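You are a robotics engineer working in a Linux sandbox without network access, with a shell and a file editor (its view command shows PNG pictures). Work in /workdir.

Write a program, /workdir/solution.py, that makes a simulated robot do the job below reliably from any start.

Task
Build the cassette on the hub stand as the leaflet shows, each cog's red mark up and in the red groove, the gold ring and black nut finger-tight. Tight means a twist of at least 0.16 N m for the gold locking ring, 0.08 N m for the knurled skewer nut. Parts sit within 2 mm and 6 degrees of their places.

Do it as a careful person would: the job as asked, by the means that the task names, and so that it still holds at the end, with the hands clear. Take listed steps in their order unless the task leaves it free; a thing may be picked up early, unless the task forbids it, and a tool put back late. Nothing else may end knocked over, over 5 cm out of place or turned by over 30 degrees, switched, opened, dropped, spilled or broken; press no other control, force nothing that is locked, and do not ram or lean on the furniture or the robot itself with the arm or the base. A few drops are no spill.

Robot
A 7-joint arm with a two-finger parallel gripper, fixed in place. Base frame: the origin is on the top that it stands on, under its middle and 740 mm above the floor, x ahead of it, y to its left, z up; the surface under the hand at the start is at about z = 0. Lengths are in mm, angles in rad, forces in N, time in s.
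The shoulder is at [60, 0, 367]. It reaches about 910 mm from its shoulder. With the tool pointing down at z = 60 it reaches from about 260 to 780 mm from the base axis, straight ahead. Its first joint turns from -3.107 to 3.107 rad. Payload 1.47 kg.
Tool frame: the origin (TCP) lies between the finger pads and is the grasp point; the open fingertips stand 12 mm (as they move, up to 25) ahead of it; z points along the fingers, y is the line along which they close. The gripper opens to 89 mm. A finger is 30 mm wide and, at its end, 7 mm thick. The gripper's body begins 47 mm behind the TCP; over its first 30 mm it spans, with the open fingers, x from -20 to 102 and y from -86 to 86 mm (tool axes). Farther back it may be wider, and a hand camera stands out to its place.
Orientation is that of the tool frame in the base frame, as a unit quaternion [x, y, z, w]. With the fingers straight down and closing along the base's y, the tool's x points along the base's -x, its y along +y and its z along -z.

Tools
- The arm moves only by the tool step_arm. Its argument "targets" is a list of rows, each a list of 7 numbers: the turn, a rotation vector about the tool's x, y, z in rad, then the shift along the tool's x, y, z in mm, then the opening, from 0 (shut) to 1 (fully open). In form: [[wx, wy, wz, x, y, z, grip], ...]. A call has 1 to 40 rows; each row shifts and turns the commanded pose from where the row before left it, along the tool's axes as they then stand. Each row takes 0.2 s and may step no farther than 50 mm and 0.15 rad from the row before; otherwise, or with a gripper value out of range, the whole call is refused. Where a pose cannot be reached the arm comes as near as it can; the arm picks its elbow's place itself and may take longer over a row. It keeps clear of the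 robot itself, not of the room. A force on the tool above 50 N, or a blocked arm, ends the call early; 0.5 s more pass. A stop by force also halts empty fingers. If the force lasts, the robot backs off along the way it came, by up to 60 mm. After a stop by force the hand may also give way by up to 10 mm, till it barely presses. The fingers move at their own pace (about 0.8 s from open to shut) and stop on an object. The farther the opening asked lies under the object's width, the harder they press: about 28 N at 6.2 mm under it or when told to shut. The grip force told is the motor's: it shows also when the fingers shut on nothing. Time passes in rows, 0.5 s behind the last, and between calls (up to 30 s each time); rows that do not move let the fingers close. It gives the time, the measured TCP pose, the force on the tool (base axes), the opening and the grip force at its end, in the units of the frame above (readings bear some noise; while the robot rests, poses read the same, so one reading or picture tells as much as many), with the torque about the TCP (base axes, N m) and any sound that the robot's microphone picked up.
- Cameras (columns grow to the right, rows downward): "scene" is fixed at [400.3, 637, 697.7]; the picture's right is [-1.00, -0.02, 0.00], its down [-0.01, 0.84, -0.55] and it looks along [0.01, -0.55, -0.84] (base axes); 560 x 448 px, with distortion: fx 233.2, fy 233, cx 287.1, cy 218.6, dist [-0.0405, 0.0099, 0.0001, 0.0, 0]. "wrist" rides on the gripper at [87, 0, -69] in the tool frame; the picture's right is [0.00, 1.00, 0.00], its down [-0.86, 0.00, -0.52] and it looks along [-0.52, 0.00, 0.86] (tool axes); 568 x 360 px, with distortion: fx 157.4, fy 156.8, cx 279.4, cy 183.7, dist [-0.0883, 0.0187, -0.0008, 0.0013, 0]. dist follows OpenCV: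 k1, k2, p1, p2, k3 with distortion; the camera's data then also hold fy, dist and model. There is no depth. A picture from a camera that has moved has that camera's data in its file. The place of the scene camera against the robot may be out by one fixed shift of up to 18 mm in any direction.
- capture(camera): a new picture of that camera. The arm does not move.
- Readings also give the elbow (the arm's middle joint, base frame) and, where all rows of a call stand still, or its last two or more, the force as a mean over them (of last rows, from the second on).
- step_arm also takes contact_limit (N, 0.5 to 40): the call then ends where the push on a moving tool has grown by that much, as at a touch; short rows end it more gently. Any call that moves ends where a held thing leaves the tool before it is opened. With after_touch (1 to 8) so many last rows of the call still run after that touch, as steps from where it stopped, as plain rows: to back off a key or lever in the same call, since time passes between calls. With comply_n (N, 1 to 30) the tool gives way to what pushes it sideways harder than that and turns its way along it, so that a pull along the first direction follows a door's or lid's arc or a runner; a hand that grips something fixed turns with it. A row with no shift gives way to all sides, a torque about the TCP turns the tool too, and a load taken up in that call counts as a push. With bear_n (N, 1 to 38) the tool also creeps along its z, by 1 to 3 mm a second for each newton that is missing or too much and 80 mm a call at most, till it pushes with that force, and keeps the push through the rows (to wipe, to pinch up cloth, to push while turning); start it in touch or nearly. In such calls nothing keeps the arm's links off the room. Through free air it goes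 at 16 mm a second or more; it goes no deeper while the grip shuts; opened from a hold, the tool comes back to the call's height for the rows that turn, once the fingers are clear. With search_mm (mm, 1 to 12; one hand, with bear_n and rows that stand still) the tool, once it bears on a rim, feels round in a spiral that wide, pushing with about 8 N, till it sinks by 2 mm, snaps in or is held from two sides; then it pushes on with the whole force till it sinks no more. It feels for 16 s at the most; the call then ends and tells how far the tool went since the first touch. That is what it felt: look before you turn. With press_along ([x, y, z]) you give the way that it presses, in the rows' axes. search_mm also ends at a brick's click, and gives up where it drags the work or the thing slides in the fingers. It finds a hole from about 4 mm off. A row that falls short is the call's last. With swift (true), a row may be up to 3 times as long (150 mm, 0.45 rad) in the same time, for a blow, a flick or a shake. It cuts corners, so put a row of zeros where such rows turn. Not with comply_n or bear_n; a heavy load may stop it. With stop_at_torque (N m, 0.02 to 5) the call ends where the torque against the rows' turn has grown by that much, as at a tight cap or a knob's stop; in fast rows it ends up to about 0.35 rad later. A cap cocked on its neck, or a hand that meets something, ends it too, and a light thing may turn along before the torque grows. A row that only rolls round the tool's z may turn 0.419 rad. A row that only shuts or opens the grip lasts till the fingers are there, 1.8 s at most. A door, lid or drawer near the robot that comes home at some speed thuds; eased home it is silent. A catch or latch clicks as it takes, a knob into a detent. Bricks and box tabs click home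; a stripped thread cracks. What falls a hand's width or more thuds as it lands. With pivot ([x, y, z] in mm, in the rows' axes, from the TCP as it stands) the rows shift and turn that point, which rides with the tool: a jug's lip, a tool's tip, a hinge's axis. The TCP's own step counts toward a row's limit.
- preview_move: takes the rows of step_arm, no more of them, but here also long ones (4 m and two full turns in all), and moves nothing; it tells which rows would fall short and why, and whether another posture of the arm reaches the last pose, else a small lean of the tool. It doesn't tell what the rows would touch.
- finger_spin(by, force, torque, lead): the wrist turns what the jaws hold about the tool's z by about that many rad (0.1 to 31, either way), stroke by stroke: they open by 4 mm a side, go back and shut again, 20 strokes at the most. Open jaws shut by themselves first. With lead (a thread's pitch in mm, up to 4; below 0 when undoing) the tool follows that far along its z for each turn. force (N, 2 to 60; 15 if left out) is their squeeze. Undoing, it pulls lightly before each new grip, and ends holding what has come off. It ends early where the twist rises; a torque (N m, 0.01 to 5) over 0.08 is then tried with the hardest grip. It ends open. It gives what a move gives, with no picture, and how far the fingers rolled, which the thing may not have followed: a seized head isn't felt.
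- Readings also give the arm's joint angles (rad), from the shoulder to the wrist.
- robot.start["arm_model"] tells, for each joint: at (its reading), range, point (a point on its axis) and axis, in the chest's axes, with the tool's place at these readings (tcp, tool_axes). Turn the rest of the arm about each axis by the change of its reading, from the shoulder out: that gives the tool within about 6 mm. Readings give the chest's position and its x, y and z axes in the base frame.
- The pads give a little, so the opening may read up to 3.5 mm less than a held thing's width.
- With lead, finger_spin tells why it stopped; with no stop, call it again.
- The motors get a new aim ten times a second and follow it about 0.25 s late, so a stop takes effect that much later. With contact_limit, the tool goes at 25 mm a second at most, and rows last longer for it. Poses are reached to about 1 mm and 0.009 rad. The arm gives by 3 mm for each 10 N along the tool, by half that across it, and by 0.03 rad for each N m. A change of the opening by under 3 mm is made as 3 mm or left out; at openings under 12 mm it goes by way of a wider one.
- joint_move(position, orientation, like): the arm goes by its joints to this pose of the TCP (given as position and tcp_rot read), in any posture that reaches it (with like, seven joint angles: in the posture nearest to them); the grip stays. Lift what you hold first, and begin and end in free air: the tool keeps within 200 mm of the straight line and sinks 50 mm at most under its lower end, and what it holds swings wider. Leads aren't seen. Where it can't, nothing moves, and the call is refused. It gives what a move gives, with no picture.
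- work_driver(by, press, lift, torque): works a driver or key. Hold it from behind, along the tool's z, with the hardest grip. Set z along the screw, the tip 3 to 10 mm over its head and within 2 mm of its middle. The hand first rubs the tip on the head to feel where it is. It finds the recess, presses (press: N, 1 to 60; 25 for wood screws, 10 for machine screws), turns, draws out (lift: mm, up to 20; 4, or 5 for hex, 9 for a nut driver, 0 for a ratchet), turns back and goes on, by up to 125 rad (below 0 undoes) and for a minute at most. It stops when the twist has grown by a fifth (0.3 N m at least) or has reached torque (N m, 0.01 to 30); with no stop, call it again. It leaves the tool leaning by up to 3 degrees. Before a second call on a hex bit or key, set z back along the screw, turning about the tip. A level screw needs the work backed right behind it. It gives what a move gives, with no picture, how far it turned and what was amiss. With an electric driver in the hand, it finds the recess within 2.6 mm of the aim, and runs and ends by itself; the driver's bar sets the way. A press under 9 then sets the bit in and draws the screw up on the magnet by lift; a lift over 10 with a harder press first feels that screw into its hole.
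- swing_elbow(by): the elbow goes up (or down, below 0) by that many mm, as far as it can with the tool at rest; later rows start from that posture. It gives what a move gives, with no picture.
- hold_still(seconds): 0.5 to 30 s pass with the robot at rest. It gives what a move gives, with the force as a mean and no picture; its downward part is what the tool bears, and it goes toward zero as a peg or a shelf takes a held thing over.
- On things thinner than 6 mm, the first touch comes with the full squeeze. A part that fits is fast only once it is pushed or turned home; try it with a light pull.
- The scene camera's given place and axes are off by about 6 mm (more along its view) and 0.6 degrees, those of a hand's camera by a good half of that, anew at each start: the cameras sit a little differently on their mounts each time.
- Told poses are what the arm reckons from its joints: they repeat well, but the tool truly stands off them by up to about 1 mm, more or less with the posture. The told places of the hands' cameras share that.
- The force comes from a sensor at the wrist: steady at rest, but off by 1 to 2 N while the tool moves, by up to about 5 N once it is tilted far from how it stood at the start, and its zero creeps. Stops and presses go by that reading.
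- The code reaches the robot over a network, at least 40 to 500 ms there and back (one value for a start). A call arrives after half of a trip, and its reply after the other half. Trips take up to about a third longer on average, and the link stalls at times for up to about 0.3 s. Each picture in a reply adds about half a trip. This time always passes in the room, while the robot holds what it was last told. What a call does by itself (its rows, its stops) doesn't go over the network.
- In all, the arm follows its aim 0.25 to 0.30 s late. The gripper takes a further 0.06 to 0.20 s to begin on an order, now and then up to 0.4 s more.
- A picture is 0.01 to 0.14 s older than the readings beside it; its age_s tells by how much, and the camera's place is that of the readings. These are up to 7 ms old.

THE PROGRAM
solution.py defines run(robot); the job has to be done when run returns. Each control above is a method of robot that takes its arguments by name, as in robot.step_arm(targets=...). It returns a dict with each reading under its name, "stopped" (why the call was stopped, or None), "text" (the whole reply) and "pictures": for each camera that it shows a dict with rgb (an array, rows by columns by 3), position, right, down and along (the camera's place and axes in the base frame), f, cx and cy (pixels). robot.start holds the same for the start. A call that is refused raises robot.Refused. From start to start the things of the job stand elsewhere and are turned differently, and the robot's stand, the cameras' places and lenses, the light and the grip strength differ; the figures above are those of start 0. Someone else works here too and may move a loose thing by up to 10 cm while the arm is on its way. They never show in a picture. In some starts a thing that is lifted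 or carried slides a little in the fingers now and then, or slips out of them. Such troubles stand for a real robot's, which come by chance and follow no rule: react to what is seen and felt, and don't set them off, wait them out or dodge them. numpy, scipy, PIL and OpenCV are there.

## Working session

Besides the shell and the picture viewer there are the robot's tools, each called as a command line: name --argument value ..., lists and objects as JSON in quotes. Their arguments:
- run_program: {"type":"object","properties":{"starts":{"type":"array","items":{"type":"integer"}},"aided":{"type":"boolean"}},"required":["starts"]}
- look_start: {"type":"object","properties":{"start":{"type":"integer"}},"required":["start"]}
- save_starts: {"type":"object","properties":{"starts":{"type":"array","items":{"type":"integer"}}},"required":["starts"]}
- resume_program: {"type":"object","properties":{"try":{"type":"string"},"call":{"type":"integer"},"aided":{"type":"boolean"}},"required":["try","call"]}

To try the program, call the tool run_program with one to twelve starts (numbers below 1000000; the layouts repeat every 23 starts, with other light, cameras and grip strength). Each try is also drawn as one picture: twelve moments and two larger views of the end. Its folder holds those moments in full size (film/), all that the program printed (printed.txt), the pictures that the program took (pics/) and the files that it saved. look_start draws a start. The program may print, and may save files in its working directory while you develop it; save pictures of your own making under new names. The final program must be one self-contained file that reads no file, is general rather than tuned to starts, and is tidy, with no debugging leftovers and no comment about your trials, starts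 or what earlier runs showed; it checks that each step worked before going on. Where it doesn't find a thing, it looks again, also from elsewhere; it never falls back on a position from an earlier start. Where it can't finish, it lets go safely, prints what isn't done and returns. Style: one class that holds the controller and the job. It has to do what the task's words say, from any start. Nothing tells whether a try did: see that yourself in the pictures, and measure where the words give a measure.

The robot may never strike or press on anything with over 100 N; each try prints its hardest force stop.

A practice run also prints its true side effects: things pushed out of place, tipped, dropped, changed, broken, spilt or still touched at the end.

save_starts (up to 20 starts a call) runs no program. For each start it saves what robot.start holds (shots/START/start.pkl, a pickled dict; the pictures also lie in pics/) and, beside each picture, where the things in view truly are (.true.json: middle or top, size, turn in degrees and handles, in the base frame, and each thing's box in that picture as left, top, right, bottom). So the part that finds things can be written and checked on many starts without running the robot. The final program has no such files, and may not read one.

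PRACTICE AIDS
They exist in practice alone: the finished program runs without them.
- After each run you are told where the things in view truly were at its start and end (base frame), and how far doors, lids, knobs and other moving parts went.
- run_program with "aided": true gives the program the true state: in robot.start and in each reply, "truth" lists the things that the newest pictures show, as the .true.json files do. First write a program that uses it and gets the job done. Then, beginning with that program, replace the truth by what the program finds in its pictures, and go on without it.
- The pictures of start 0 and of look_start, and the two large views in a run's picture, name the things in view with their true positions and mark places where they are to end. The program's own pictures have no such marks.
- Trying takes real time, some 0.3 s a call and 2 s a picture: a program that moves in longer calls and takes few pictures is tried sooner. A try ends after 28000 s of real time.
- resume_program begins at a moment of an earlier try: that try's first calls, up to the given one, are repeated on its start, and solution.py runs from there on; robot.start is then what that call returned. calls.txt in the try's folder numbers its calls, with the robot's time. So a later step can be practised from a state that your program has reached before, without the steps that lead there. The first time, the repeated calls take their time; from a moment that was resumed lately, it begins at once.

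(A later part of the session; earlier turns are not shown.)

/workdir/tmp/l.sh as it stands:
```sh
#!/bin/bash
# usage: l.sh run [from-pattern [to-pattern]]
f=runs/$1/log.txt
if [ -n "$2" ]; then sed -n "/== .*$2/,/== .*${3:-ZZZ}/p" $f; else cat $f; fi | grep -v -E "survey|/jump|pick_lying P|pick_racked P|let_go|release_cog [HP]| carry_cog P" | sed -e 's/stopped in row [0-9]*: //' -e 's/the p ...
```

run_program --starts '[35,36,37,38,39,40,41,43,44,47,53,54]' --aided true

```text
start 35: the program ran to its end; ended at 921 s after 436 calls; force stops 0; side effects: none; picture: runs/023_start35/film.png
truly, at the start (base frame, mm): cog spacer middle [324.0, -63.0, 24.0], turned 0.0 degrees; thirty two tooth cog middle [762.0, 190.0, 78.0], turned -180.0 degrees; cog spacer middle [402.0, -63.0, 24.0], turned 0.0 degrees; twenty eight tooth cog middle [352.0, 188.0, 70.0], turned -180.0 degrees; cog spacer middle [480.0, -63.0, 24.0], turned 0.0 degrees; twenty four tooth cog middle [762.0, 143.0, 62.0], turned -180.0 degrees; cog spacer middle [558.0, -62.0, 24.0], turned 0.0 degrees; twenty one tooth cog middle [352.0, 141.0, 56.0], turned -180.0 degrees; cog spacer middle [636.0, -62.0, 24.0], turned 0.0 degrees; eighteen tooth cog middle [352.0, 94.0, 50.0], turned -180.0 degrees; cog spacer middle [714.0, -62.0, 24.0], turned 0.0 degrees; sixteen tooth cog middle [762.0, 96.0, 46.0], turned -180.0 degrees; cog spacer middle [792.0, -61.0, 24.0], turned 0.0 degrees; fourteen tooth cog middle [757.0, 18.0, 21.0], turned -25.0 degrees; twelve tooth cog middle [357.0, 17.0, 22.0], turned 40.0 degrees; gold locking ring middle [462.0, 7.0, 25.0], turned 0.0 degrees
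truly, at the end (base frame, mm): thirty two tooth cog middle [556.0, 130.0, 130.0], turned -1.0 degrees; twenty eight tooth cog middle [556.0, 130.0, 135.0], turned -1.0 degrees; twenty four tooth cog middle [556.0, 130.0, 139.0], turned -1.0 degrees; twenty one tooth cog middle [556.0, 130.0, 144.0], turned -1.0 degrees; eighteen tooth cog middle [556.0, 130.0, 149.0], turned -1.0 degrees; sixteen tooth cog middle [556.0, 130.0, 153.0], turned -1.0 degrees; fourteen tooth cog middle [556.0, 130.0, 158.0], turned -1.0 degrees; twelve tooth cog middle [556.0, 130.0, 161.0], turned -1.0 degrees; gold locking ring middle [556.0, 130.0, 163.0], turned 113.0 degrees; knurled skewer nut middle [556.0, 130.0, 185.0], turned -154.0 degrees; hub stand middle [556.0, 130.0, 101.0], turned 0.0 degrees; cassette board middle [556.0, 60.0, 14.0], turned 0.0 degrees; cassette leaflet middle [630.0, 336.0, 133.0], turned -1.0 degrees; rusty bearing middle [351.0, 264.0, 24.0], turned -180.0 degrees

start 36: the program ran to its end; ended at 566 s after 306 calls; force stops 0; side effects: none; picture: runs/023_start36/film.png
truly, at the start (base frame, mm): cog spacer middle [295.0, -125.0, 24.0], turned -6.0 degrees; thirty two tooth cog middle [757.0, 82.0, 78.0], turned 174.0 degrees; cog spacer middle [373.0, -133.0, 24.0], turned -6.0 degrees; twenty eight tooth cog middle [349.0, 123.0, 70.0], turned 174.0 degrees; cog spacer middle [450.0, -141.0, 24.0], turned -6.0 degrees; twenty four tooth cog middle [752.0, 35.0, 62.0], turned 174.0 degrees; cog spacer middle [528.0, -148.0, 24.0], turned -6.0 degrees; twenty one tooth cog middle [344.0, 76.0, 56.0], turned 174.0 degrees; cog spacer middle [606.0, -156.0, 24.0], turned -6.0 degrees; eighteen tooth cog middle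 [340.0, 29.0, 50.0], turned 174.0 degrees; cog spacer middle [683.0, -164.0, 24.0], turned -6.0 degrees; sixteen tooth cog middle [748.0, -12.0, 46.0], turned 174.0 degrees; cog spacer middle [761.0, -171.0, 24.0], turned -6.0 degrees; fourteen tooth cog middle [735.0, -88.0, 21.0], turned -31.0 degrees; twelve tooth cog middle [337.0, -49.0, 22.0], turned 34.0 degrees; gold locking ring middle [440.0, -69.0, 25.0], turned -6.0 degrees
truly, at the end (base frame, mm): thirty two tooth cog middle [547.0, 43.0, 130.0], turned -6.0 degrees; twenty eight tooth cog middle [547.0, 43.0, 135.0], turned -6.0 degrees; twenty four tooth cog middle [547.0, 43.0, 139.0], turned -7.0 degrees; twenty one tooth cog middle [547.0, 43.0, 144.0], turned -7.0 degrees; eighteen tooth cog middle [547.0, 43.0, 149.0], turned -7.0 degrees; sixteen tooth cog middle [547.0, 43.0, 153.0], turned -7.0 degrees; fourteen tooth cog middle [547.0, 43.0, 158.0], turned -6.0 degrees; twelve tooth cog middle [547.0, 43.0, 161.0], turned -7.0 degrees; gold locking ring middle [547.0, 43.0, 163.0], turned 102.0 degrees; knurled skewer nut middle [655.0, 63.0, 22.0], turned 89.0 degrees; hub stand middle [547.0, 43.0, 101.0], turned -6.0 degrees; cassette board middle [540.0, -27.0, 14.0], turned -6.0 degrees; cassette leaflet middle [677.0, 245.0, 133.0], turned -5.0 degrees; rusty bearing middle [356.0, 197.0, 24.0], turned 174.0 degrees

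start 37: the program ran to its end; ended at 737 s after 430 calls; force stops 0; side effects: none; picture: runs/023_start37/film.png
truly, at the start (base frame, mm): cog spacer middle [426.0, -68.0, 24.0], turned 40.0 degrees; thirty two tooth cog middle [596.0, 408.0, 78.0], turned -140.0 degrees; cog spacer middle [485.0, -18.0, 24.0], turned 40.0 degrees; twenty eight tooth cog middle [284.0, 142.0, 70.0], turned -140.0 degrees; cog spacer middle [544.0, 33.0, 24.0], turned 40.0 degrees; twenty four tooth cog middle [627.0, 372.0, 62.0], turned -140.0 degrees; cog spacer middle [604.0, 83.0, 24.0], turned 40.0 degrees; twenty one tooth cog middle [315.0, 106.0, 56.0], turned -140.0 degrees; cog spacer middle [663.0, 134.0, 24.0], turned 40.0 degrees; eighteen tooth cog middle [345.0, 71.0, 50.0], turned -140.0 degrees; sixteen tooth cog middle [657.0, 336.0, 46.0], turned -140.0 degrees; fourteen tooth cog middle [704.0, 274.0, 21.0], turned 15.0 degrees; twelve tooth cog middle [400.0, 15.0, 22.0], turned 80.0 degrees; gold locking ring middle [486.0, 75.0, 25.0], turned 40.0 degrees; knurled skewer nut middle [361.0, 221.0, 22.0], turned 24.0 degrees; hub stand middle [479.0, 230.0, 101.0], turned 40.0 degrees
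truly, at the end (base frame, mm): thirty two tooth cog middle [479.0, 230.0, 130.0], turned 39.0 degrees; twenty eight tooth cog middle [479.0, 230.0, 135.0], turned 39.0 degrees; twenty four tooth cog middle [479.0, 230.0, 139.0], turned 39.0 degrees; twenty one tooth cog middle [479.0, 230.0, 144.0], turned 39.0 degrees; eighteen tooth cog middle [479.0, 230.0, 149.0], turned 39.0 degrees; sixteen tooth cog middle [479.0, 230.0, 153.0], turned 39.0 degrees; fourteen tooth cog middle [479.0, 230.0, 158.0], turned 39.0 degrees; twelve tooth cog middle [479.0, 230.0, 161.0], turned 39.0 degrees; gold locking ring middle [479.0, 230.0, 163.0], turned 161.0 degrees; knurled skewer nut middle [479.0, 230.0, 185.0], turned -131.0 degrees; hub stand middle [479.0, 230.0, 101.0], turned 40.0 degrees; cassette board middle [524.0, 176.0, 14.0], turned 40.0 degrees; rusty bearing middle [236.0, 199.0, 24.0], turned -140.0 degrees

start 38: the program ran to its end; ended at 682 s after 373 calls; force stops 0; side effects: none; picture: runs/023_start38/film.png
truly, at the start (base frame, mm): cog spacer middle [333.0, -81.0, 24.0], turned -2.0 degrees; thirty two tooth cog middle [779.0, 158.0, 78.0], turned 178.0 degrees; cog spacer middle [411.0, -83.0, 24.0], turned -2.0 degrees; twenty eight tooth cog middle [369.0, 170.0, 70.0], turned 178.0 degrees; cog spacer middle [489.0, -86.0, 24.0], turned -2.0 degrees; twenty four tooth cog middle [777.0, 111.0, 62.0], turned 178.0 degrees; cog spacer middle [567.0, -88.0, 24.0], turned -2.0 degrees; twenty one tooth cog middle [367.0, 123.0, 56.0], turned 178.0 degrees; cog spacer middle [645.0, -90.0, 24.0], turned -2.0 degrees; eighteen tooth cog middle [366.0, 76.0, 50.0], turned 178.0 degrees; cog spacer middle [723.0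, -92.0, 24.0], turned -2.0 degrees; sixteen tooth cog middle [776.0, 64.0, 46.0], turned 178.0 degrees; cog spacer middle [801.0, -94.0, 24.0], turned -2.0 degrees; fourteen tooth cog middle [769.0, -13.0, 21.0], turned -27.0 degrees; twelve tooth cog middle [369.0, -2.0, 22.0], turned 38.0 degrees; gold locking ring middle [474.0, -15.0, 25.0], turned -2.0 degrees
truly, at the end (base frame, mm): thirty two tooth cog middle [572.0, 105.0, 130.0], turned -2.0 degrees; twenty eight tooth cog middle [572.0, 105.0, 135.0], turned -2.0 degrees; twenty four tooth cog middle [572.0, 104.0, 139.0], turned -2.0 degrees; twenty one tooth cog middle [572.0, 104.0, 144.0], turned -1.0 degrees; eighteen tooth cog middle [572.0, 105.0, 149.0], turned -2.0 degrees; sixteen tooth cog middle [572.0, 104.0, 154.0], turned -1.0 degrees; fourteen tooth cog middle [571.0, 104.0, 164.0], turned -79.0 degrees; twelve tooth cog middle [572.0, 104.0, 167.0], turned -168.0 degrees; gold locking ring middle [572.0, 104.0, 168.0], turned 110.0 degrees; knurled skewer nut middle [572.0, 104.0, 185.0], turned -29.0 degrees; hub stand middle [572.0, 104.0, 101.0], turned -2.0 degrees; cassette board middle [570.0, 34.0, 14.0], turned -2.0 degrees; rusty bearing middle [371.0, 245.0, 24.0], turned 178.0 degrees; cassette leaflet middle [658.0, 358.0, 133.0], turned 10.0 degrees

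start 39: the program crashed; ended at 630 s after 261 calls; force stops 0; side effects: none; picture: runs/023_start39/film.png
truly, at the start (base frame, mm): cog spacer middle [287.0, -101.0, 24.0], turned 6.0 degrees; thirty two tooth cog middle [696.0, 197.0, 78.0], turned -174.0 degrees; cog spacer middle [364.0, -93.0, 24.0], turned 6.0 degrees; twenty eight tooth cog middle [288.0, 152.0, 70.0], turned -174.0 degrees; cog spacer middle [442.0, -84.0, 24.0], turned 6.0 degrees; twenty four tooth cog middle [701.0, 150.0, 62.0], turned -174.0 degrees; cog spacer middle [520.0, -76.0, 24.0], turned 6.0 degrees; twenty one tooth cog middle [293.0, 105.0, 56.0], turned -174.0 degrees; cog spacer middle [597.0, -67.0, 24.0], turned 6.0 degrees; eighteen tooth cog middle [299.0, 59.0, 50.0], turned -174.0 degrees; cog spacer middle [675.0, -59.0, 24.0], turned 6.0 degrees; sixteen tooth cog middle [706.0, 104.0, 46.0], turned -174.0 degrees; cog spacer middle [752.0, -50.0, 24.0], turned 6.0 degrees; fourteen tooth cog middle [710.0, 26.0, 21.0], turned -19.0 degrees; twelve tooth cog middle [312.0, -18.0, 22.0], turned 46.0 degrees; gold locking ring middle [417.0, -17.0, 25.0], turned 6.0 degrees
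truly, at the end (base frame, mm): thirty two tooth cog middle [499.0, 115.0, 130.0], turned 6.0 degrees; twenty eight tooth cog middle [499.0, 115.0, 135.0], turned 6.0 degrees; twenty four tooth cog middle [499.0, 115.0, 139.0], turned 5.0 degrees; twenty one tooth cog middle [499.0, 115.0, 144.0], turned 5.0 degrees; eighteen tooth cog middle [499.0, 115.0, 149.0], turned 5.0 degrees; sixteen tooth cog middle [499.0, 115.0, 153.0], turned 6.0 degrees; fourteen tooth cog middle [666.0, 52.0, 13.0], turned -15.0 degrees; twelve tooth cog middle [499.0, 115.0, 160.0], turned 7.0 degrees; gold locking ring middle [499.0, 115.0, 163.0], turned 14.0 degrees; knurled skewer nut middle [576.0, -116.0, 10.0], turned -167.0 degrees; rusty bearing middle [280.0, 227.0, 24.0], turned -174.0 degrees; hub stand middle [499.0, 115.0, 101.0], turned 6.0 degrees; scrap tray middle [174.0, 230.0, 13.0], turned 6.0 degrees; cassette board middle [506.0, 45.0, 14.0], turned 6.0 degrees; cassette leaflet middle [607.0, 404.0, 133.0], turned 3.0 degrees
Traceback (most recent call last):
  File "solution.py", line 745, in build
    try: action(*args)
         ~~~~~~^^^^^^^
  File "solution.py", line 656, in fit_nut
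    middle, yaw = self.find_nut()
                  ~~~~~~~~~~~~~^^
  File "solution.py", line 740, in find_nut
    r=super().find_nut(); log('NUT',fm(r[0]),r[1],[fm(c) for t,c in s.things('nut')]); return r
  File "solution.py", line 653, in find_nut
    raise RuntimeError("the nut is not in sight")
RuntimeError: the nut is not in sight

During handling of the above exception, another exception occurred:

Traceback (most recent call last):
  File "solution.py", line 754, in run
    def run(robot): Dev(robot).build()
                    ~~~~~~~~~~~~~~~~^^
  File "solution.py", line 748, in build
    s.send([s.row()]*4); s.aim=(s.p,s.axes)
    ~~~~~~^^^^^^^^^^^^^
  File "solution.py", line 172, in send
    self.read(self.robot.step_arm(targets=rows[first:first + 40], **options))
              ~~~~~~~~~~~~~~~~~~~^^^^^^^^^^^^^^^^^^^^^^^^^^^^^^^^^^^^^^^^^^^
Refused: 1.0888638920134983 is not a number from 0 to 1

start 40: the program ran to its end; ended at 604 s after 283 calls; force stops 0; side effects: none; picture: runs/023_start40/film.png
truly, at the start (base frame, mm): cog spacer middle [353.0, -11.0, 24.0], turned 39.0 degrees; thirty two tooth cog middle [534.0, 462.0, 78.0], turned -141.0 degrees; cog spacer middle [413.0, 38.0, 24.0], turned 39.0 degrees; twenty eight tooth cog middle [216.0, 202.0, 70.0], turned -141.0 degrees; cog spacer middle [474.0, 88.0, 24.0], turned 39.0 degrees; twenty four tooth cog middle [563.0, 425.0, 62.0], turned -141.0 degrees; cog spacer middle [534.0, 137.0, 24.0], turned 39.0 degrees; twenty one tooth cog middle [246.0, 166.0, 56.0], turned -141.0 degrees; eighteen tooth cog middle [275.0, 129.0, 50.0], turned -141.0 degrees; sixteen tooth cog middle [593.0, 389.0, 46.0], turned -141.0 degrees; fourteen tooth cog middle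 [638.0, 325.0, 21.0], turned 14.0 degrees; twelve tooth cog middle [328.0, 72.0, 22.0], turned 79.0 degrees; gold locking ring middle [416.0, 131.0, 25.0], turned 39.0 degrees; knurled skewer nut middle [483.0, 362.0, 22.0], turned 3.0 degrees; cassette leaflet middle [286.0, 562.0, 133.0], turned 30.0 degrees; hub stand middle [413.0, 286.0, 101.0], turned 39.0 degrees
truly, at the end (base frame, mm): thirty two tooth cog middle [413.0, 286.0, 130.0], turned 38.0 degrees; twenty eight tooth cog middle [413.0, 285.0, 135.0], turned 39.0 degrees; twenty four tooth cog middle [413.0, 285.0, 139.0], turned 39.0 degrees; twenty one tooth cog middle [413.0, 286.0, 144.0], turned 38.0 degrees; eighteen tooth cog middle [413.0, 286.0, 149.0], turned 38.0 degrees; sixteen tooth cog middle [413.0, 286.0, 153.0], turned 38.0 degrees; fourteen tooth cog middle [413.0, 286.0, 158.0], turned 38.0 degrees; twelve tooth cog middle [413.0, 286.0, 161.0], turned 38.0 degrees; gold locking ring middle [413.0, 286.0, 163.0], turned 154.0 degrees; knurled skewer nut middle [483.0, 362.0, 22.0], turned 3.0 degrees; hub stand middle [413.0, 286.0, 101.0], turned 39.0 degrees; cassette board middle [457.0, 231.0, 14.0], turned 39.0 degrees; rusty bearing middle [168.0, 261.0, 24.0], turned -141.0 degrees

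start 41: the program ran to its end; ended at 577 s after 272 calls; force stops 2, the hardest at 55 N; side effects: none; picture: runs/023_start41/film.png
truly, at the start (base frame, mm): cog spacer middle [347.0, -181.0, 24.0], turned 3.0 degrees; thirty two tooth cog middle [772.0, 93.0, 78.0], turned -177.0 degrees; cog spacer middle [425.0, -177.0, 24.0], turned 3.0 degrees; twenty eight tooth cog middle [363.0, 72.0, 70.0], turned -177.0 degrees; cog spacer middle [503.0, -173.0, 24.0], turned 3.0 degrees; twenty four tooth cog middle [775.0, 47.0, 62.0], turned -177.0 degrees; cog spacer middle [581.0, -169.0, 24.0], turned 3.0 degrees; twenty one tooth cog middle [365.0, 25.0, 56.0], turned -177.0 degrees; cog spacer middle [659.0, -165.0, 24.0], turned 3.0 degrees; eighteen tooth cog middle [368.0, -22.0, 50.0], turned -177.0 degrees; cog spacer middle [736.0, -161.0, 24.0], turned 3.0 degrees; sixteen tooth cog middle [777.0, 0.0, 46.0], turned -177.0 degrees; cog spacer middle [814.0, -156.0, 24.0], turned 3.0 degrees; fourteen tooth cog middle [776.0, -78.0, 21.0], turned -22.0 degrees; twelve tooth cog middle [377.0, -99.0, 22.0], turned 43.0 degrees; gold locking ring middle [482.0, -104.0, 25.0], turned 3.0 degrees
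truly, at the end (base frame, mm): cog spacer middle [473.0, -60.0, 14.0], turned -101.0 degrees; thirty two tooth cog middle [562.0, 25.0, 130.0], turned 3.0 degrees; cog spacer middle [547.0, 22.0, 179.0], turned -68.0 degrees; twenty eight tooth cog middle [560.0, 25.0, 163.0], turned 17.0 degrees; twenty four tooth cog middle [559.0, 20.0, 168.0], turned -15.0 degrees; twenty one tooth cog middle [562.0, 16.0, 173.0], turned -19.0 degrees; eighteen tooth cog middle [562.0, 15.0, 178.0], turned -22.0 degrees; sixteen tooth cog middle [559.0, 15.0, 182.0], turned -37.0 degrees; fourteen tooth cog middle [563.0, -115.0, 13.0], turned 16.0 degrees; twelve tooth cog middle [491.0, -98.0, 20.0], turned -146.0 degrees; gold locking ring middle [808.0, 24.0, 26.0], turned -38.0 degrees; knurled skewer nut middle [573.0, 20.0, 193.0], turned 33.0 degrees; hub stand middle [562.0, 25.0, 101.0], turned 3.0 degrees; cassette board middle [565.0, -45.0, 14.0], turned 2.0 degrees; rusty bearing middle [359.0, 147.0, 24.0], turned -177.0 degrees; cassette leaflet middle [638.0, 286.0, 133.0], turned 6.0 degrees

start 43: the program ran to its end; ended at 669 s after 335 calls; force stops 2, the hardest at 50 N; side effects: none; picture: runs/023_start43/film.png
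truly, at the start (base frame, mm): cog spacer middle [304.0, -180.0, 24.0], turned -2.0 degrees; thirty two tooth cog middle [751.0, 57.0, 78.0], turned 178.0 degrees; cog spacer middle [381.0, -182.0, 24.0], turned -2.0 degrees; twenty eight tooth cog middle [341.0, 71.0, 70.0], turned 178.0 degrees; cog spacer middle [459.0, -185.0, 24.0], turned -2.0 degrees; twenty four tooth cog middle [749.0, 10.0, 62.0], turned 178.0 degrees; cog spacer middle [537.0, -188.0, 24.0], turned -2.0 degrees; twenty one tooth cog middle [339.0, 24.0, 56.0], turned 178.0 degrees; cog spacer middle [615.0, -190.0, 24.0], turned -2.0 degrees; eighteen tooth cog middle [338.0, -23.0, 50.0], turned 178.0 degrees; cog spacer middle [693.0, -193.0, 24.0], turned -2.0 degrees; sixteen tooth cog middle [748.0, -37.0, 46.0], turned 178.0 degrees; cog spacer middle [771.0, -195.0, 24.0], turned -2.0 degrees; fourteen tooth cog middle [740.0, -114.0, 21.0], turned -27.0 degrees; twelve tooth cog middle [340.0, -101.0, 22.0], turned 38.0 degrees; gold locking ring middle [445.0, -115.0, 25.0], turned -2.0 degrees
truly, at the end (base frame, mm): thirty two tooth cog middle [544.0, 4.0, 130.0], turned -2.0 degrees; twenty eight tooth cog middle [544.0, 5.0, 135.0], turned -2.0 degrees; twenty four tooth cog middle [544.0, 5.0, 139.0], turned -2.0 degrees; twenty one tooth cog middle [544.0, 5.0, 144.0], turned -2.0 degrees; eighteen tooth cog middle [544.0, 5.0, 149.0], turned -2.0 degrees; sixteen tooth cog middle [544.0, 5.0, 161.0], turned -42.0 degrees; fourteen tooth cog middle [540.0, 1.0, 166.0], turned -153.0 degrees; twelve tooth cog middle [543.0, 6.0, 169.0], turned -136.0 degrees; gold locking ring middle [543.0, 6.0, 171.0], turned 73.0 degrees; knurled skewer nut middle [544.0, 4.0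, 185.0], turned 147.0 degrees; hub stand middle [544.0, 4.0, 101.0], turned -2.0 degrees; cassette board middle [542.0, -66.0, 14.0], turned -2.0 degrees; cassette leaflet middle [610.0, 268.0, 133.0], turned -9.0 degrees; rusty bearing middle [343.0, 146.0, 24.0], turned 178.0 degrees; scrap tray middle [239.0, 164.0, 13.0], turned -2.0 degrees

start 44: the program ran to its end; ended at 802 s after 413 calls; force stops 0; side effects: none; picture: runs/023_start44/film.png
truly, at the start (base frame, mm): cog spacer middle [334.0, 78.0, 24.0], turned 39.0 degrees; thirty two tooth cog middle [518.0, 550.0, 78.0], turned -141.0 degrees; cog spacer middle [395.0, 127.0, 24.0], turned 39.0 degrees; twenty eight tooth cog middle [199.0, 292.0, 70.0], turned -141.0 degrees; cog spacer middle [456.0, 176.0, 24.0], turned 39.0 degrees; twenty four tooth cog middle [547.0, 513.0, 62.0], turned -141.0 degrees; cog spacer middle [516.0, 225.0, 24.0], turned 39.0 degrees; twenty one tooth cog middle [228.0, 255.0, 56.0], turned -141.0 degrees; cog spacer middle [577.0, 274.0, 24.0], turned 39.0 degrees; eighteen tooth cog middle [258.0, 219.0, 50.0], turned -141.0 degrees; sixteen tooth cog middle [577.0, 477.0, 46.0], turned -141.0 degrees; fourteen tooth cog middle [622.0, 413.0, 21.0], turned 14.0 degrees; twelve tooth cog middle [311.0, 162.0, 22.0], turned 79.0 degrees; gold locking ring middle [399.0, 220.0, 25.0], turned 39.0 degrees; knurled skewer nut middle [530.0, 390.0, 22.0], turned -44.0 degrees; hub stand middle [396.0, 374.0, 101.0], turned 39.0 degrees
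truly, at the end (base frame, mm): thirty two tooth cog middle [396.0, 374.0, 130.0], turned 38.0 degrees; twenty eight tooth cog middle [396.0, 374.0, 135.0], turned 38.0 degrees; twenty four tooth cog middle [396.0, 374.0, 139.0], turned 38.0 degrees; twenty one tooth cog middle [396.0, 374.0, 144.0], turned 38.0 degrees; eighteen tooth cog middle [396.0, 374.0, 149.0], turned 38.0 degrees; sixteen tooth cog middle [396.0, 374.0, 153.0], turned 38.0 degrees; fourteen tooth cog middle [396.0, 374.0, 158.0], turned 38.0 degrees; twelve tooth cog middle [396.0, 374.0, 161.0], turned 38.0 degrees; gold locking ring middle [396.0, 374.0, 163.0], turned 154.0 degrees; knurled skewer nut middle [396.0, 374.0, 185.0], turned -44.0 degrees; hub stand middle [396.0, 374.0, 101.0], turned 39.0 degrees; cassette board middle [440.0, 320.0, 14.0], turned 39.0 degrees; rusty bearing middle [152.0, 350.0, 24.0], turned -141.0 degrees; cassette leaflet middle [282.0, 628.0, 133.0], turned 49.0 degrees

start 47: the program ran to its end; ended at 601 s after 307 calls; force stops 0; side effects: none; picture: runs/023_start47/film.png
truly, at the start (base frame, mm): cog spacer middle [314.0, -224.0, 24.0], turned -1.0 degrees; thirty two tooth cog middle [759.0, 18.0, 78.0], turned 179.0 degrees; cog spacer middle [392.0, -226.0, 24.0], turned -1.0 degrees; twenty eight tooth cog middle [349.0, 27.0, 70.0], turned 179.0 degrees; cog spacer middle [470.0, -228.0, 24.0], turned -1.0 degrees; twenty four tooth cog middle [758.0, -29.0, 62.0], turned 179.0 degrees; cog spacer middle [548.0, -230.0, 24.0], turned -1.0 degrees; twenty one tooth cog middle [348.0, -20.0, 56.0], turned 179.0 degrees; cog spacer middle [626.0, -231.0, 24.0], turned -1.0 degrees; eighteen tooth cog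 middle [347.0, -67.0, 50.0], turned 179.0 degrees; cog spacer middle [704.0, -233.0, 24.0], turned -1.0 degrees; sixteen tooth cog middle [757.0, -76.0, 46.0], turned 179.0 degrees; cog spacer middle [782.0, -235.0, 24.0], turned -1.0 degrees; fourteen tooth cog middle [750.0, -154.0, 21.0], turned -26.0 degrees; twelve tooth cog middle [350.0, -145.0, 22.0], turned 39.0 degrees; gold locking ring middle [455.0, -157.0, 25.0], turned -1.0 degrees
truly, at the end (base frame, mm): thirty two tooth cog middle [553.0, -38.0, 130.0], turned -2.0 degrees; twenty eight tooth cog middle [553.0, -38.0, 135.0], turned -2.0 degrees; twenty four tooth cog middle [553.0, -38.0, 139.0], turned -2.0 degrees; twenty one tooth cog middle [553.0, -38.0, 144.0], turned -2.0 degrees; eighteen tooth cog middle [553.0, -38.0, 149.0], turned -2.0 degrees; sixteen tooth cog middle [553.0, -38.0, 153.0], turned -2.0 degrees; fourteen tooth cog middle [553.0, -38.0, 158.0], turned -2.0 degrees; twelve tooth cog middle [553.0, -38.0, 161.0], turned -1.0 degrees; gold locking ring middle [553.0, -38.0, 163.0], turned 113.0 degrees; knurled skewer nut middle [654.0, 42.0, 22.0], turned 54.0 degrees; hub stand middle [553.0, -38.0, 101.0], turned -1.0 degrees; cassette board middle [551.0, -108.0, 14.0], turned -1.0 degrees; rusty bearing middle [351.0, 102.0, 24.0], turned 179.0 degrees; cassette leaflet middle [613.0, 234.0, 133.0], turned -11.0 degrees

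start 53: the program ran to its end; ended at 824 s after 407 calls; force stops 0; side effects: none; picture: runs/023_start53/film.png
truly, at the start (base frame, mm): cog spacer middle [334.0, 140.0, 24.0], turned 50.0 degrees; thirty two tooth cog middle [426.0, 637.0, 78.0], turned -130.0 degrees; cog spacer middle [385.0, 199.0, 24.0], turned 50.0 degrees; twenty eight tooth cog middle [161.0, 324.0, 70.0], turned -130.0 degrees; cog spacer middle [435.0, 259.0, 24.0], turned 50.0 degrees; twenty four tooth cog middle [461.0, 607.0, 62.0], turned -130.0 degrees; cog spacer middle [485.0, 318.0, 24.0], turned 50.0 degrees; twenty one tooth cog middle [197.0, 294.0, 56.0], turned -130.0 degrees; cog spacer middle [536.0, 378.0, 24.0], turned 50.0 degrees; eighteen tooth cog middle [232.0, 264.0, 50.0], turned -130.0 degrees; cog spacer middle [586.0, 437.0, 24.0], turned 50.0 degrees; sixteen tooth cog middle [497.0, 577.0, 46.0], turned -130.0 degrees; cog spacer middle [636.0, 497.0, 24.0], turned 50.0 degrees; fourteen tooth cog middle [553.0, 523.0, 21.0], turned 25.0 degrees; twelve tooth cog middle [295.0, 217.0, 22.0], turned 90.0 degrees; gold locking ring middle [371.0, 291.0, 25.0], turned 50.0 degrees
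truly, at the end (base frame, mm): thirty two tooth cog middle [339.0, 442.0, 130.0], turned 49.0 degrees; twenty eight tooth cog middle [339.0, 442.0, 135.0], turned 49.0 degrees; twenty four tooth cog middle [339.0, 442.0, 139.0], turned 49.0 degrees; twenty one tooth cog middle [339.0, 442.0, 144.0], turned 49.0 degrees; eighteen tooth cog middle [339.0, 442.0, 149.0], turned 49.0 degrees; sixteen tooth cog middle [339.0, 442.0, 153.0], turned 49.0 degrees; fourteen tooth cog middle [339.0, 442.0, 158.0], turned 49.0 degrees; twelve tooth cog middle [339.0, 442.0, 161.0], turned 50.0 degrees; gold locking ring middle [339.0, 442.0, 163.0], turned 171.0 degrees; knurled skewer nut middle [339.0, 442.0, 185.0], turned -32.0 degrees; hub stand middle [339.0, 442.0, 101.0], turned 50.0 degrees; cassette board middle [392.0, 397.0, 14.0], turned 50.0 degrees; rusty bearing middle [103.0, 373.0, 24.0], turned -130.0 degrees; cassette leaflet middle [188.0, 708.0, 133.0], turned 42.0 degrees; scrap tray middle [24.0, 303.0, 13.0], turned 50.0 degrees

start 54: the program ran to its end; ended at 847 s after 419 calls; force stops 0; side effects: none; picture: runs/023_start54/film.png
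truly, at the start (base frame, mm): cog spacer middle [324.0, -241.0, 24.0], turned -4.0 degrees; thirty two tooth cog middle [779.0, -20.0, 78.0], turned 176.0 degrees; cog spacer middle [402.0, -247.0, 24.0], turned -4.0 degrees; twenty eight tooth cog middle [370.0, 8.0, 70.0], turned 176.0 degrees; cog spacer middle [479.0, -252.0, 24.0], turned -4.0 degrees; twenty four tooth cog middle [776.0, -67.0, 62.0], turned 176.0 degrees; cog spacer middle [557.0, -257.0, 24.0], turned -4.0 degrees; twenty one tooth cog middle [367.0, -39.0, 56.0], turned 176.0 degrees; cog spacer middle [635.0, -263.0, 24.0], turned -4.0 degrees; eighteen tooth cog middle [364.0, -86.0, 50.0], turned 176.0 degrees; cog spacer middle [713.0, -268.0, 24.0], turned -4.0 degrees; sixteen tooth cog middle [773.0, -114.0, 46.0], turned 176.0 degrees; cog spacer middle [791.0, -273.0, 24.0], turned -4.0 degrees; fourteen tooth cog middle [762.0, -191.0, 21.0], turned -29.0 degrees; twelve tooth cog middle [363.0, -164.0, 22.0], turned 36.0 degrees; gold locking ring middle [467.0, -181.0, 25.0], turned -4.0 degrees
truly, at the end (base frame, mm): thirty two tooth cog middle [571.0, -66.0, 130.0], turned -5.0 degrees; twenty eight tooth cog middle [571.0, -66.0, 135.0], turned -5.0 degrees; twenty four tooth cog middle [571.0, -66.0, 139.0], turned -5.0 degrees; twenty one tooth cog middle [571.0, -66.0, 144.0], turned -5.0 degrees; eighteen tooth cog middle [571.0, -66.0, 149.0], turned -5.0 degrees; sixteen tooth cog middle [571.0, -66.0, 153.0], turned -5.0 degrees; fourteen tooth cog middle [571.0, -66.0, 158.0], turned -5.0 degrees; twelve tooth cog middle [571.0, -66.0, 161.0], turned -4.0 degrees; gold locking ring middle [571.0, -66.0, 163.0], turned 98.0 degrees; knurled skewer nut middle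 [571.0, -66.0, 185.0], turned 11.0 degrees; hub stand middle [571.0, -66.0, 101.0], turned -4.0 degrees; cassette board middle [566.0, -136.0, 14.0], turned -4.0 degrees; rusty bearing middle [375.0, 83.0, 24.0], turned 176.0 degrees; cassette leaflet middle [698.0, 194.0, 133.0], turned -6.0 degrees
```

```bash
cd /workdir
for d in runs/023_*; do echo "# $d"; awk '/^==/{t=$0} /SLID|TROUBLE|left the tool|NUT|sound/{print t" :: "$0}' $d/log.txt | sed -e 's/; the commanded.*//' -e 's/ e([^)]*)//' | cut -c1-170 | head -12; done
```

```text
# runs/023_start35
== the 32-tooth cog :: TROUBLE the cog does not go on
== spacer 6 :: SLID spacer 6 tool (-2.1 0.1 0.7) yaw -0.2 tilt 0
== spacer 7 :: SLID spacer 7 tool (-2.5 1.1 0.1) yaw -0.2 tilt 0
== the 12-tooth cog :: SLID the 12-tooth cog tool (-2.8 -0.4 0.1) yaw -0.2 tilt 0
== the gold ring :: TROUBLE the fingers slid off
== the nut :: NUT (-125.0 224.1 22.0) 152.51296363578683 ['(-124.2 224.7 22.0)']
== the nut :: TROUBLE it does not get tight
# runs/023_start36
== the 32-tooth cog :: SLID the 32-tooth cog tool (2.1 -0.4 1.5) yaw 2.7 tilt 1
== the 16-tooth cog :: TROUBLE the cog does not go on
== the gold ring :: 281 523s screw H(2.2 -0.3 173.7) F(-0.6 -0.8 1.6) T-0.01 q7 -2.5 g 28.1 STOP stopped in row 3: the held thing left the tool; =M
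== the gold ring :: TROUBLE the fingers slid off
== the nut :: NUT (104.8 221.9 22.0) 10.984667182226383 ['(104.7 221.0 22.0)']
== the nut :: TROUBLE the fingers did not get the nut
# runs/023_start37
== the 32-tooth cog :: TROUBLE a place is out of reach
== the 24-tooth cog :: TROUBLE a place is out of reach
== the 16-tooth cog :: TROUBLE the cog does not go on
== the nut :: NUT (-95.7 262.0 22.0) 154.60416642120074 ['(-95.6 262.1 22.0)']
== the nut :: TROUBLE it does not get tight
# runs/023_start38
== spacer 2 :: SLID spacer 2 tool (-1.8 1.0 0.9) yaw -0.6 tilt 0
== spacer 4 :: SLID spacer 4 tool (-1.6 0.6 1.4) yaw -0.6 tilt 0
== the 16-tooth cog :: TROUBLE the cog does not go on
== the 14-tooth cog :: SLID the 14-tooth cog tool (-4.5 7.6 4.7) yaw 4.4 tilt 8
== the 14-tooth cog :: SLID the 14-tooth cog tool (0.2 6.6 2.0) yaw 5.4 tilt 8
== the 14-tooth cog :: SLID the 14-tooth cog tool (3.4 0.2 -6.0) yaw -0.6 tilt 0
== the 12-tooth cog :: SLID the 12-tooth cog tool (1.8 9.7 9.2) yaw 3.4 tilt 6
== the 12-tooth cog :: SLID the 12-tooth cog tool (-2.8 3.2 -4.0) yaw -6.6 tilt 1
== the 12-tooth cog :: SLID the 12-tooth cog tool (2.0 0.8 -4.5) yaw -0.6 tilt 0
== the gold ring :: TROUBLE the fingers slid off
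== the nut :: NUT (-43.0 78.2 22.0) -79.5141321288064 ['(-44.2 77.5 22.0)']
== the nut :: TROUBLE it does not get tight
# runs/023_start39
== the 32-tooth cog :: SLID the 32-tooth cog tool (-1.0 0.4 7.1) yaw -0.4 tilt 1
== the 28-tooth cog :: SLID the 28-tooth cog tool (3.9 -0.7 1.7) yaw 3.6 tilt 1
== spacer 3 :: SLID spacer 3 tool (-0.5 -0.3 -2.3) yaw 5.6 tilt 0
== the 14-tooth cog :: 187 448s carry P(169.5 80.2 239.1)  F(0.7 0.2 0.2)  g 52.8 STOP stopped in row 8: the held thing left the tool; =M
== the 14-tooth cog :: TROUBLE stopped in row 8: the held thing left the tool
== the nut :: TROUBLE the nut is not in sight
# runs/023_start40
== the 16-tooth cog :: TROUBLE the cog does not go on
== the nut :: NUT (102.3 206.8 22.0) 0.34274073464045235 ['(102.3 207.4 22.0)']
== the nut :: TROUBLE the fingers did not get the nut
# runs/023_start41
== spacer 1 :: SLID spacer 1 tool (-0.9 -0.2 -3.1) yaw -8.2 tilt 2
== the 32-tooth cog :: SLID the 32-tooth cog tool (-5.1 -0.9 0.4) yaw 1.8 tilt 0
== the 32-tooth cog :: TROUBLE the cog does not go on
== spacer 2 :: SLID spacer 2 tool (-9.5 0.2 -0.3) yaw -0.2 tilt 0
== the 28-tooth cog :: SLID the 28-tooth cog tool (-6.9 -0.6 -0.6) yaw -0.2 tilt 0
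== the 28-tooth cog :: TROUBLE the cog does not go on
== spacer 3 :: SLID spacer 3 tool (-9.9 -0.6 -0.5) yaw -1.2 tilt 0
== the 24-tooth cog :: SLID the 24-tooth cog tool (-7.3 -1.2 -1.2) yaw -0.2 tilt 1
== the 24-tooth cog :: TROUBLE the cog does not go on
== spacer 4 :: SLID spacer 4 tool (-5.5 11.8 6.3) yaw -10.2 tilt 9
== spacer 4 :: SLID spacer 4 tool (-4.6 -0.5 -6.6) yaw -0.2 tilt 1
== spacer 4 :: TROUBLE stopped in row 5: the force on the tool passed its limit at 55 N (the readings are from after the stop)
# runs/023_start43
== spacer 1 :: SLID spacer 1 tool (-2.6 0.0 -1.8) yaw -7.2 tilt 0
== spacer 2 :: SLID spacer 2 tool (-2.9 0.5 0.7) yaw -0.2 tilt 0
== spacer 3 :: SLID spacer 3 tool (-1.7 0.2 -3.9) yaw 3.8 tilt 0
== spacer 5 :: SLID spacer 5 tool (-2.1 1.0 -1.7) yaw 5.8 tilt 0
== the 16-tooth cog :: TROUBLE the cog does not go on
== the 14-tooth cog :: SLID the 14-tooth cog tool (-2.7 9.4 2.8) yaw 0.8 tilt 3
== the 14-tooth cog :: SLID the 14-tooth cog tool (1.4 7.7 3.0) yaw 0.8 tilt 3
== the 14-tooth cog :: SLID the 14-tooth cog tool (-0.6 0.4 -6.0) yaw -0.2 tilt 0
== the 12-tooth cog :: SLID the 12-tooth cog tool (1.8 8.9 7.6) yaw -14.2 tilt 15
== the 12-tooth cog :: SLID the 12-tooth cog tool (0.5 9.7 -5.0) yaw -24.2 tilt 8
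== the 12-tooth cog :: SLID the 12-tooth cog tool (-3.1 1.1 -5.5) yaw -0.2 tilt 8
== the 12-tooth cog :: 206 444s thread_lying_cog/search H(-1.8 4.5 169.7) F(1.3 1.7 3.1)  g 43.2 STOP the tool went since the first touch: [-1.0, 3.6, -3.1] stopped in ro
# runs/023_start44
== the 16-tooth cog :: TROUBLE the cog does not go on
== the nut :: NUT (113.6 119.8 22.0) 0.6778639464446714 ['(113.8 119.3 22.0)']
== the nut :: TROUBLE it does not get tight
# runs/023_start47
== spacer 1 :: SLID spacer 1 tool (-1.8 0.3 -1.3) yaw -6.9 tilt 0
== the 32-tooth cog :: SLID the 32-tooth cog tool (1.5 -1.3 4.1) yaw 1.1 tilt 1
== the 28-tooth cog :: SLID the 28-tooth cog tool (3.3 -0.5 0.2) yaw 2.1 tilt 0
== the 16-tooth cog :: TROUBLE the cog does not go on
== the nut :: NUT (-174.3 247.9 22.0) -95.72218699518525 ['(99.6 273.2 22.0)']
== the nut :: TROUBLE the fingers did not get the nut
# runs/023_start53
== the 16-tooth cog :: TROUBLE the cog does not go on
== the nut :: NUT (141.9 162.6 22.0) 3.521226150679038 ['(142.0 162.8 22.0)']
# runs/023_start54
== the gold ring :: TROUBLE the fingers slid off
== the nut :: NUT (121.5 138.2 22.0) -7.950336983455856 ['(122.0 138.8 22.0)']
== the nut :: TROUBLE it does not get tight
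```

```bash
cd /workdir
for d in runs/023_*; do echo "$d $(grep '^fit' $d/log.txt)"; done; for s in 36 38 43 53; do tmp/l.sh 023_start$s "16-tooth" "spacer 7" | grep -E "tc/|release" | sed -e 's/ e([^)]*)//' | cut -c1-130; done; echo; tmp/l.sh 023_start35 "32-tooth" "spacer 2" | sed -e 's/ e([^)]*)//' | cut -c1-130 | head -9; grep -B3 -m1 TROUBLE runs/023_start37/log.txt | cut -c1-220
```

```text
runs/023_start35 fit (-1.651 1.516 -1.040 -0.002 -0.000 -0.001 557.106 -62.228 0.238)
runs/023_start36 fit (0.384 1.012 3.477 -0.002 0.007 0.002 527.838 -147.502 -5.711)
runs/023_start37 fit (-2.207 -0.654 4.738 -0.003 0.001 0.005 603.803 83.599 40.444)
runs/023_start38 fit (-0.293 1.234 7.927 -0.005 0.007 -0.002 568.285 -86.589 -1.411)
runs/023_start39 fit (0.251 0.357 0.560 -0.004 0.003 0.001 519.846 -76.308 6.378)
runs/023_start40 fit (-1.726 1.815 3.378 -0.003 -0.002 -0.005 534.983 136.701 39.250)
runs/023_start41 fit (4.395 0.380 -3.007 -0.004 0.006 -0.005 580.845 -168.771 3.166)
runs/023_start43 fit (0.753 1.933 -0.316 -0.008 0.004 0.001 539.068 -187.104 -1.828)
runs/023_start44 fit (-1.387 0.782 -1.924 -0.007 0.003 -0.004 516.820 225.627 39.070)
runs/023_start47 fit (0.388 -1.202 -1.045 -0.004 0.005 -0.002 549.043 -229.242 -1.124)
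runs/023_start53 fit (-1.663 0.568 2.548 -0.001 0.001 0.002 485.692 318.472 49.792)
runs/023_start54 fit (1.150 1.914 4.279 -0.008 -0.000 -0.001 557.624 -257.929 -3.999)
161 301s tc/feel H(-0.3 -0.4 162.7) F(-0.1 -0.0 2.4)  g 1.6 STOP
162 309s tc/search H(-0.8 -0.6 162.3) F(-0.5 -0.2 4.2)  g 1.6 STOP the tool went since the first touch: [-1.2, -0.2, -0.6] it sank
161 292s tc/feel H(-0.6 0.2 163.5) F(1.0 0.8 1.5)  g 1.8 STOP
162 309s tc/search H(-1.4 -7.2 163.7) F(1.0 0.8 3.7)  g 2.1  the tool went since the first touch: [-0.3, -7.5, -0.2]
163 331s tc/feel H(-0.6 0.7 162.9) F(-0.1 -0.0 0.8)  g 1.6 STOP
164 348s tc/search H(-1.0 -6.7 162.0) F(-0.2 -0.8 3.0)  g 2.4  the tool went since the first touch: [-1.5, -7.4, -0.9]
162 344s tc/feel H(-0.2 -0.4 163.6) F(0.9 1.8 0.5)  g 1.6 STOP
163 349s tc/search H(-0.2 0.2 162.3) F(0.5 1.4 3.8)  g 1.6 STOP the tool went since the first touch: [-0.7, 0.2, -1.4] it sank and

== the 32-tooth cog
30 58s pr/feel P(195.4 251.7 127.4) F(0.2 0.1 0.3)  g 20.1 
31 60s pr/grip P(195.4 251.7 127.4) F(0.1 0.0 0.3)  g 1.6 
32 67s carry_cog H(-0.7 -0.2 222.1) F(-0.3 0.4 -1.4)  g 1.6 
   TRUE thirty two (1.7 0.3 212.0) yaw -0.2 tilt 1 [210.0, 213.0] mine (0.4 0.4 211.8)
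35 71s tc H(0.3 -0.3 168.1) F(-0.2 0.5 -1.2)  g 1.6 
36 73s tc/feel H(0.1 -0.2 163.6) F(-0.2 0.2 0.3)  g 1.6 STOP
37 84s tc/search H(-2.6 -1.0 162.3) F(-0.6 -0.4 2.4)  g 1.6 STOP the tool went since the first touch: [-0.3, -0.2, -1.6] it sank a
TROUBLE the cog does not go on
34 61s release_cog/feel H(-0.1 -0.1 130.2) e(-0.0 -0.1 3.9) F(-0.5 -0.4 0.8)  g 1.4 STOP
35 62s release_cog H(-0.3 -0.4 134.1) e(-0.2 -0.2 0.1) F(-0.3 -0.5 -0.1)  g 7.9 
36 64s release_cog P(7.8 98.9 134.3)  F(-0.1 -0.0 0.6)  g 7.9  out of reach, approached as far as the arm can: row 4 (row 4: the arm is stretched; short by 6.0 mm and 0.0 rad)
TROUBLE a place is out of reach
```

```bash
cd /workdir && for d in runs/023_*; do echo "${d: -2} $(grep -E 'stack_height/feel|thread_lying_cog/' $d/log.txt | sed -e 's/.*thread_lying_cog\/\(.\)[a-z]* H/\1/; s/.*stack_height.feel H/P/; s/).*/)/' | tr '\n' ' ')"; done; tmp/l.sh 023_start54 "gold ring" | sed -e 's/ e(/(/' | grep -E "screw|TROU" | awk '(NR>14&&NR<29)|| (NR>38&&NR<54)' | cut -c1-120
```

```text
35 f(0.3 0.1 163.9) s(0.5 0.6 159.9) P(2.1 -0.2 167.6) f(-2.0 0.3 165.3) P(-1.5 0.5 168.4) 
36 f(0.2 0.8 164.0) s(-0.1 -0.4 157.7) P(0.2 0.1 164.6) f(1.1 0.4 166.8) s(-0.0 -0.7 162.4) P(-0.4 -0.1 168.1) 
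37 f(0.1 0.3 160.4) P(2.7 -0.1 168.0) f(0.3 -0.2 162.7) P(0.7 -0.1 168.7) 
38 f(-1.0 -0.7 167.7) s(0.1 5.2 165.4) P(-1.5 0.4 176.0) f(1.0 -1.3 173.5) s(3.7 0.8 172.5) P(0.4 -0.6 177.1) 
39 f(0.4 0.3 165.5) P(0.3 -0.2 165.5) 
40 f(0.5 0.2 158.0) P(-0.8 0.4 164.1) f(0.3 0.2 163.1) P(-0.2 0.2 169.3) 
41 f(-3.0 4.3 190.3) 227 496s thread_lying_cog/search P(4.8 200.1 205.2) P(-3.4 11.1 194.4) 
43 f(-1.5 -0.3 168.8) s(-4.8 3.5 166.0) P(0.0 3.0 176.6) f(-0.6 0.8 175.2) s(-1.8 4.5 169.7) P(-0.4 0.8 179.8) 
44 f(0.1 -0.4 158.7) P(0.0 -0.0 166.1) f(-0.0 -0.3 163.0) P(-0.8 0.9 169.2) 
47 f(0.3 0.1 157.8) P(0.2 -0.5 164.7) f(0.3 0.0 162.8) P(-0.5 0.5 169.0) 
53 f(-0.1 0.1 158.0) P(-0.5 -0.1 164.1) f(0.7 0.7 167.2) s(-0.4 0.2 162.9) P(-0.7 0.2 168.7) 
54 f(0.1 0.1 162.3) P(1.9 -0.3 166.1) f(0.4 0.5 166.9) s(-0.4 0.1 162.8) P(-0.9 -0.3 169.1) 
229 513s screw H(0.5 0.5 169.6)(0.2 0.4 0.0) F(-0.5 2.8 3.4) T0.06 q7 2.5 g 39.4 
230 518s screw H(0.2 -1.0 168.8)(-0.0 -1.0 -0.8) F(0.6 -0.6 0.6) T-0.01 q7 -2.5 g 49.1 
231 518s screw H(0.5 -1.0 169.7)(0.3 -1.0 -0.7) F(0.7 -0.5 0.6) T-0.01 q7 -2.5 g 49.1 
232 524s screw H(-0.2 0.1 169.7)(-0.5 -0.0 0.1) F(-5.0 2.9 7.1) T0.09 q7 2.5 g 38.6 
233 529s screw H(0.6 -0.1 168.6)(0.3 0.0 -1.0) F(0.8 0.3 0.2) T-0.02 q7 -2.5 g 49.1 
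234 530s screw H(0.5 -0.3 168.6)(0.2 -0.2 -1.8) F(0.7 0.0 0.2) T-0.02 q7 -2.5 g 49.1 
235 531s screw H(-0.0 -0.7 170.6)(-0.2 -0.5 0.2) F(0.6 -0.1 0.5) T-0.01 q7 -2.5 g 49.1 
236 535s screw H(0.2 0.3 169.9)(-0.0 -0.0 0.3) F(0.6 1.2 1.1) T-0.16 q7 2.4 g 38.6 STOP the torque grew by the amount as
237 536s screw H(0.2 0.3 169.9)(0.0 0.0 0.0) F(0.9 0.4 0.9) T0.14 q7 2.4 g 38.6 
238 537s screw H(0.3 0.2 169.9)(0.0 0.0 0.0) F(0.4 0.2 0.4) T0.15 q7 2.5 g 38.6 
239 539s screw H(0.3 0.2 169.9)(0.0 0.0 0.0) F(0.4 -0.2 0.5) T0.17 q7 2.5 g 38.6 
240 540s screw H(0.3 0.2 169.9)(0.0 0.0 0.0) F(0.6 0.2 0.8) T0.13 q7 2.6 g 38.6 
241 541s screw H(0.3 0.2 169.8)(0.0 0.0 -0.1) F(0.5 0.1 0.2) T0.22 q7 2.7 g 38.6 
242 542s screw H(0.3 0.2 169.8)(0.0 0.0 -0.1) F(0.4 -0.3 0.4) T0.16 q7 2.7 g 38.6 
253 559s screw H(0.0 -0.3 170.0)(0.0 0.0 -0.1) F(0.5 -0.1 0.3) T0.17 q7 -2.1 g 38.6 
254 560s screw H(0.0 -0.2 169.9)(-0.0 0.1 -0.2) F(0.0 -0.3 0.7) T0.25 q7 -2.0 g 39.4 
255 562s screw H(-0.1 0.2 170.0)(-0.1 0.2 -0.1) F(0.5 -0.3 0.4) T0.00 q7 -2.8 g 49.1 
256 563s screw H(0.1 -0.1 170.0)(0.0 -0.1 0.8) F(0.8 0.6 0.7) T-0.17 q7 -2.7 g 39.4 STOP the torque grew by the amount a
257 564s screw H(0.1 -0.1 170.0)(0.0 0.0 0.0) F(0.5 -0.5 0.5) T0.22 q7 -2.6 g 38.6 
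258 566s screw H(0.2 -0.2 170.0)(0.1 0.0 0.0) F(0.1 -0.4 0.7) T0.27 q7 -2.5 g 38.6 
259 567s screw H(0.2 -0.2 170.0)(0.1 0.0 0.0) F(0.1 -0.3 0.3) T0.28 q7 -2.5 g 39.4 
260 568s screw H(0.2 -0.2 170.0)(0.1 0.0 0.0) F(0.7 -0.6 0.6) T0.30 q7 -2.4 g 39.4 
261 569s screw H(0.3 -0.3 170.0)(0.2 -0.1 0.0) F(1.3 -0.3 0.3) T0.27 q7 -2.4 g 39.4 
262 570s screw H(0.3 -0.3 169.9)(0.2 0.0 -0.1) F(0.9 -0.0 0.4) T0.32 q7 -2.3 g 39.4 
263 572s screw H(0.3 -0.4 169.9)(0.2 -0.1 -0.1) F(0.2 -0.4 0.3) T0.21 q7 -2.3 g 39.4 
264 573s screw H(0.2 -0.3 169.9)(0.1 -0.1 -0.1) F(0.4 -0.4 0.0) T0.16 q7 -2.2 g 39.4 
265 574s screw H(-0.1 0.4 169.6)(-0.1 0.5 -0.4) F(0.3 -0.2 0.3) T0.00 q7 -2.8 g 49.1 
266 575s screw H(-0.3 -0.3 170.9)(-0.5 -0.2 0.5) F(0.4 -0.1 0.2) T0.00 q7 -2.7 g 49.1 
267 577s screw H(-0.1 -0.3 171.0)(-0.3 -0.2 1.5) F(-0.2 1.1 1.9) T-0.12 q7 -2.7 g 39.4 STOP the torque grew by the amoun
```

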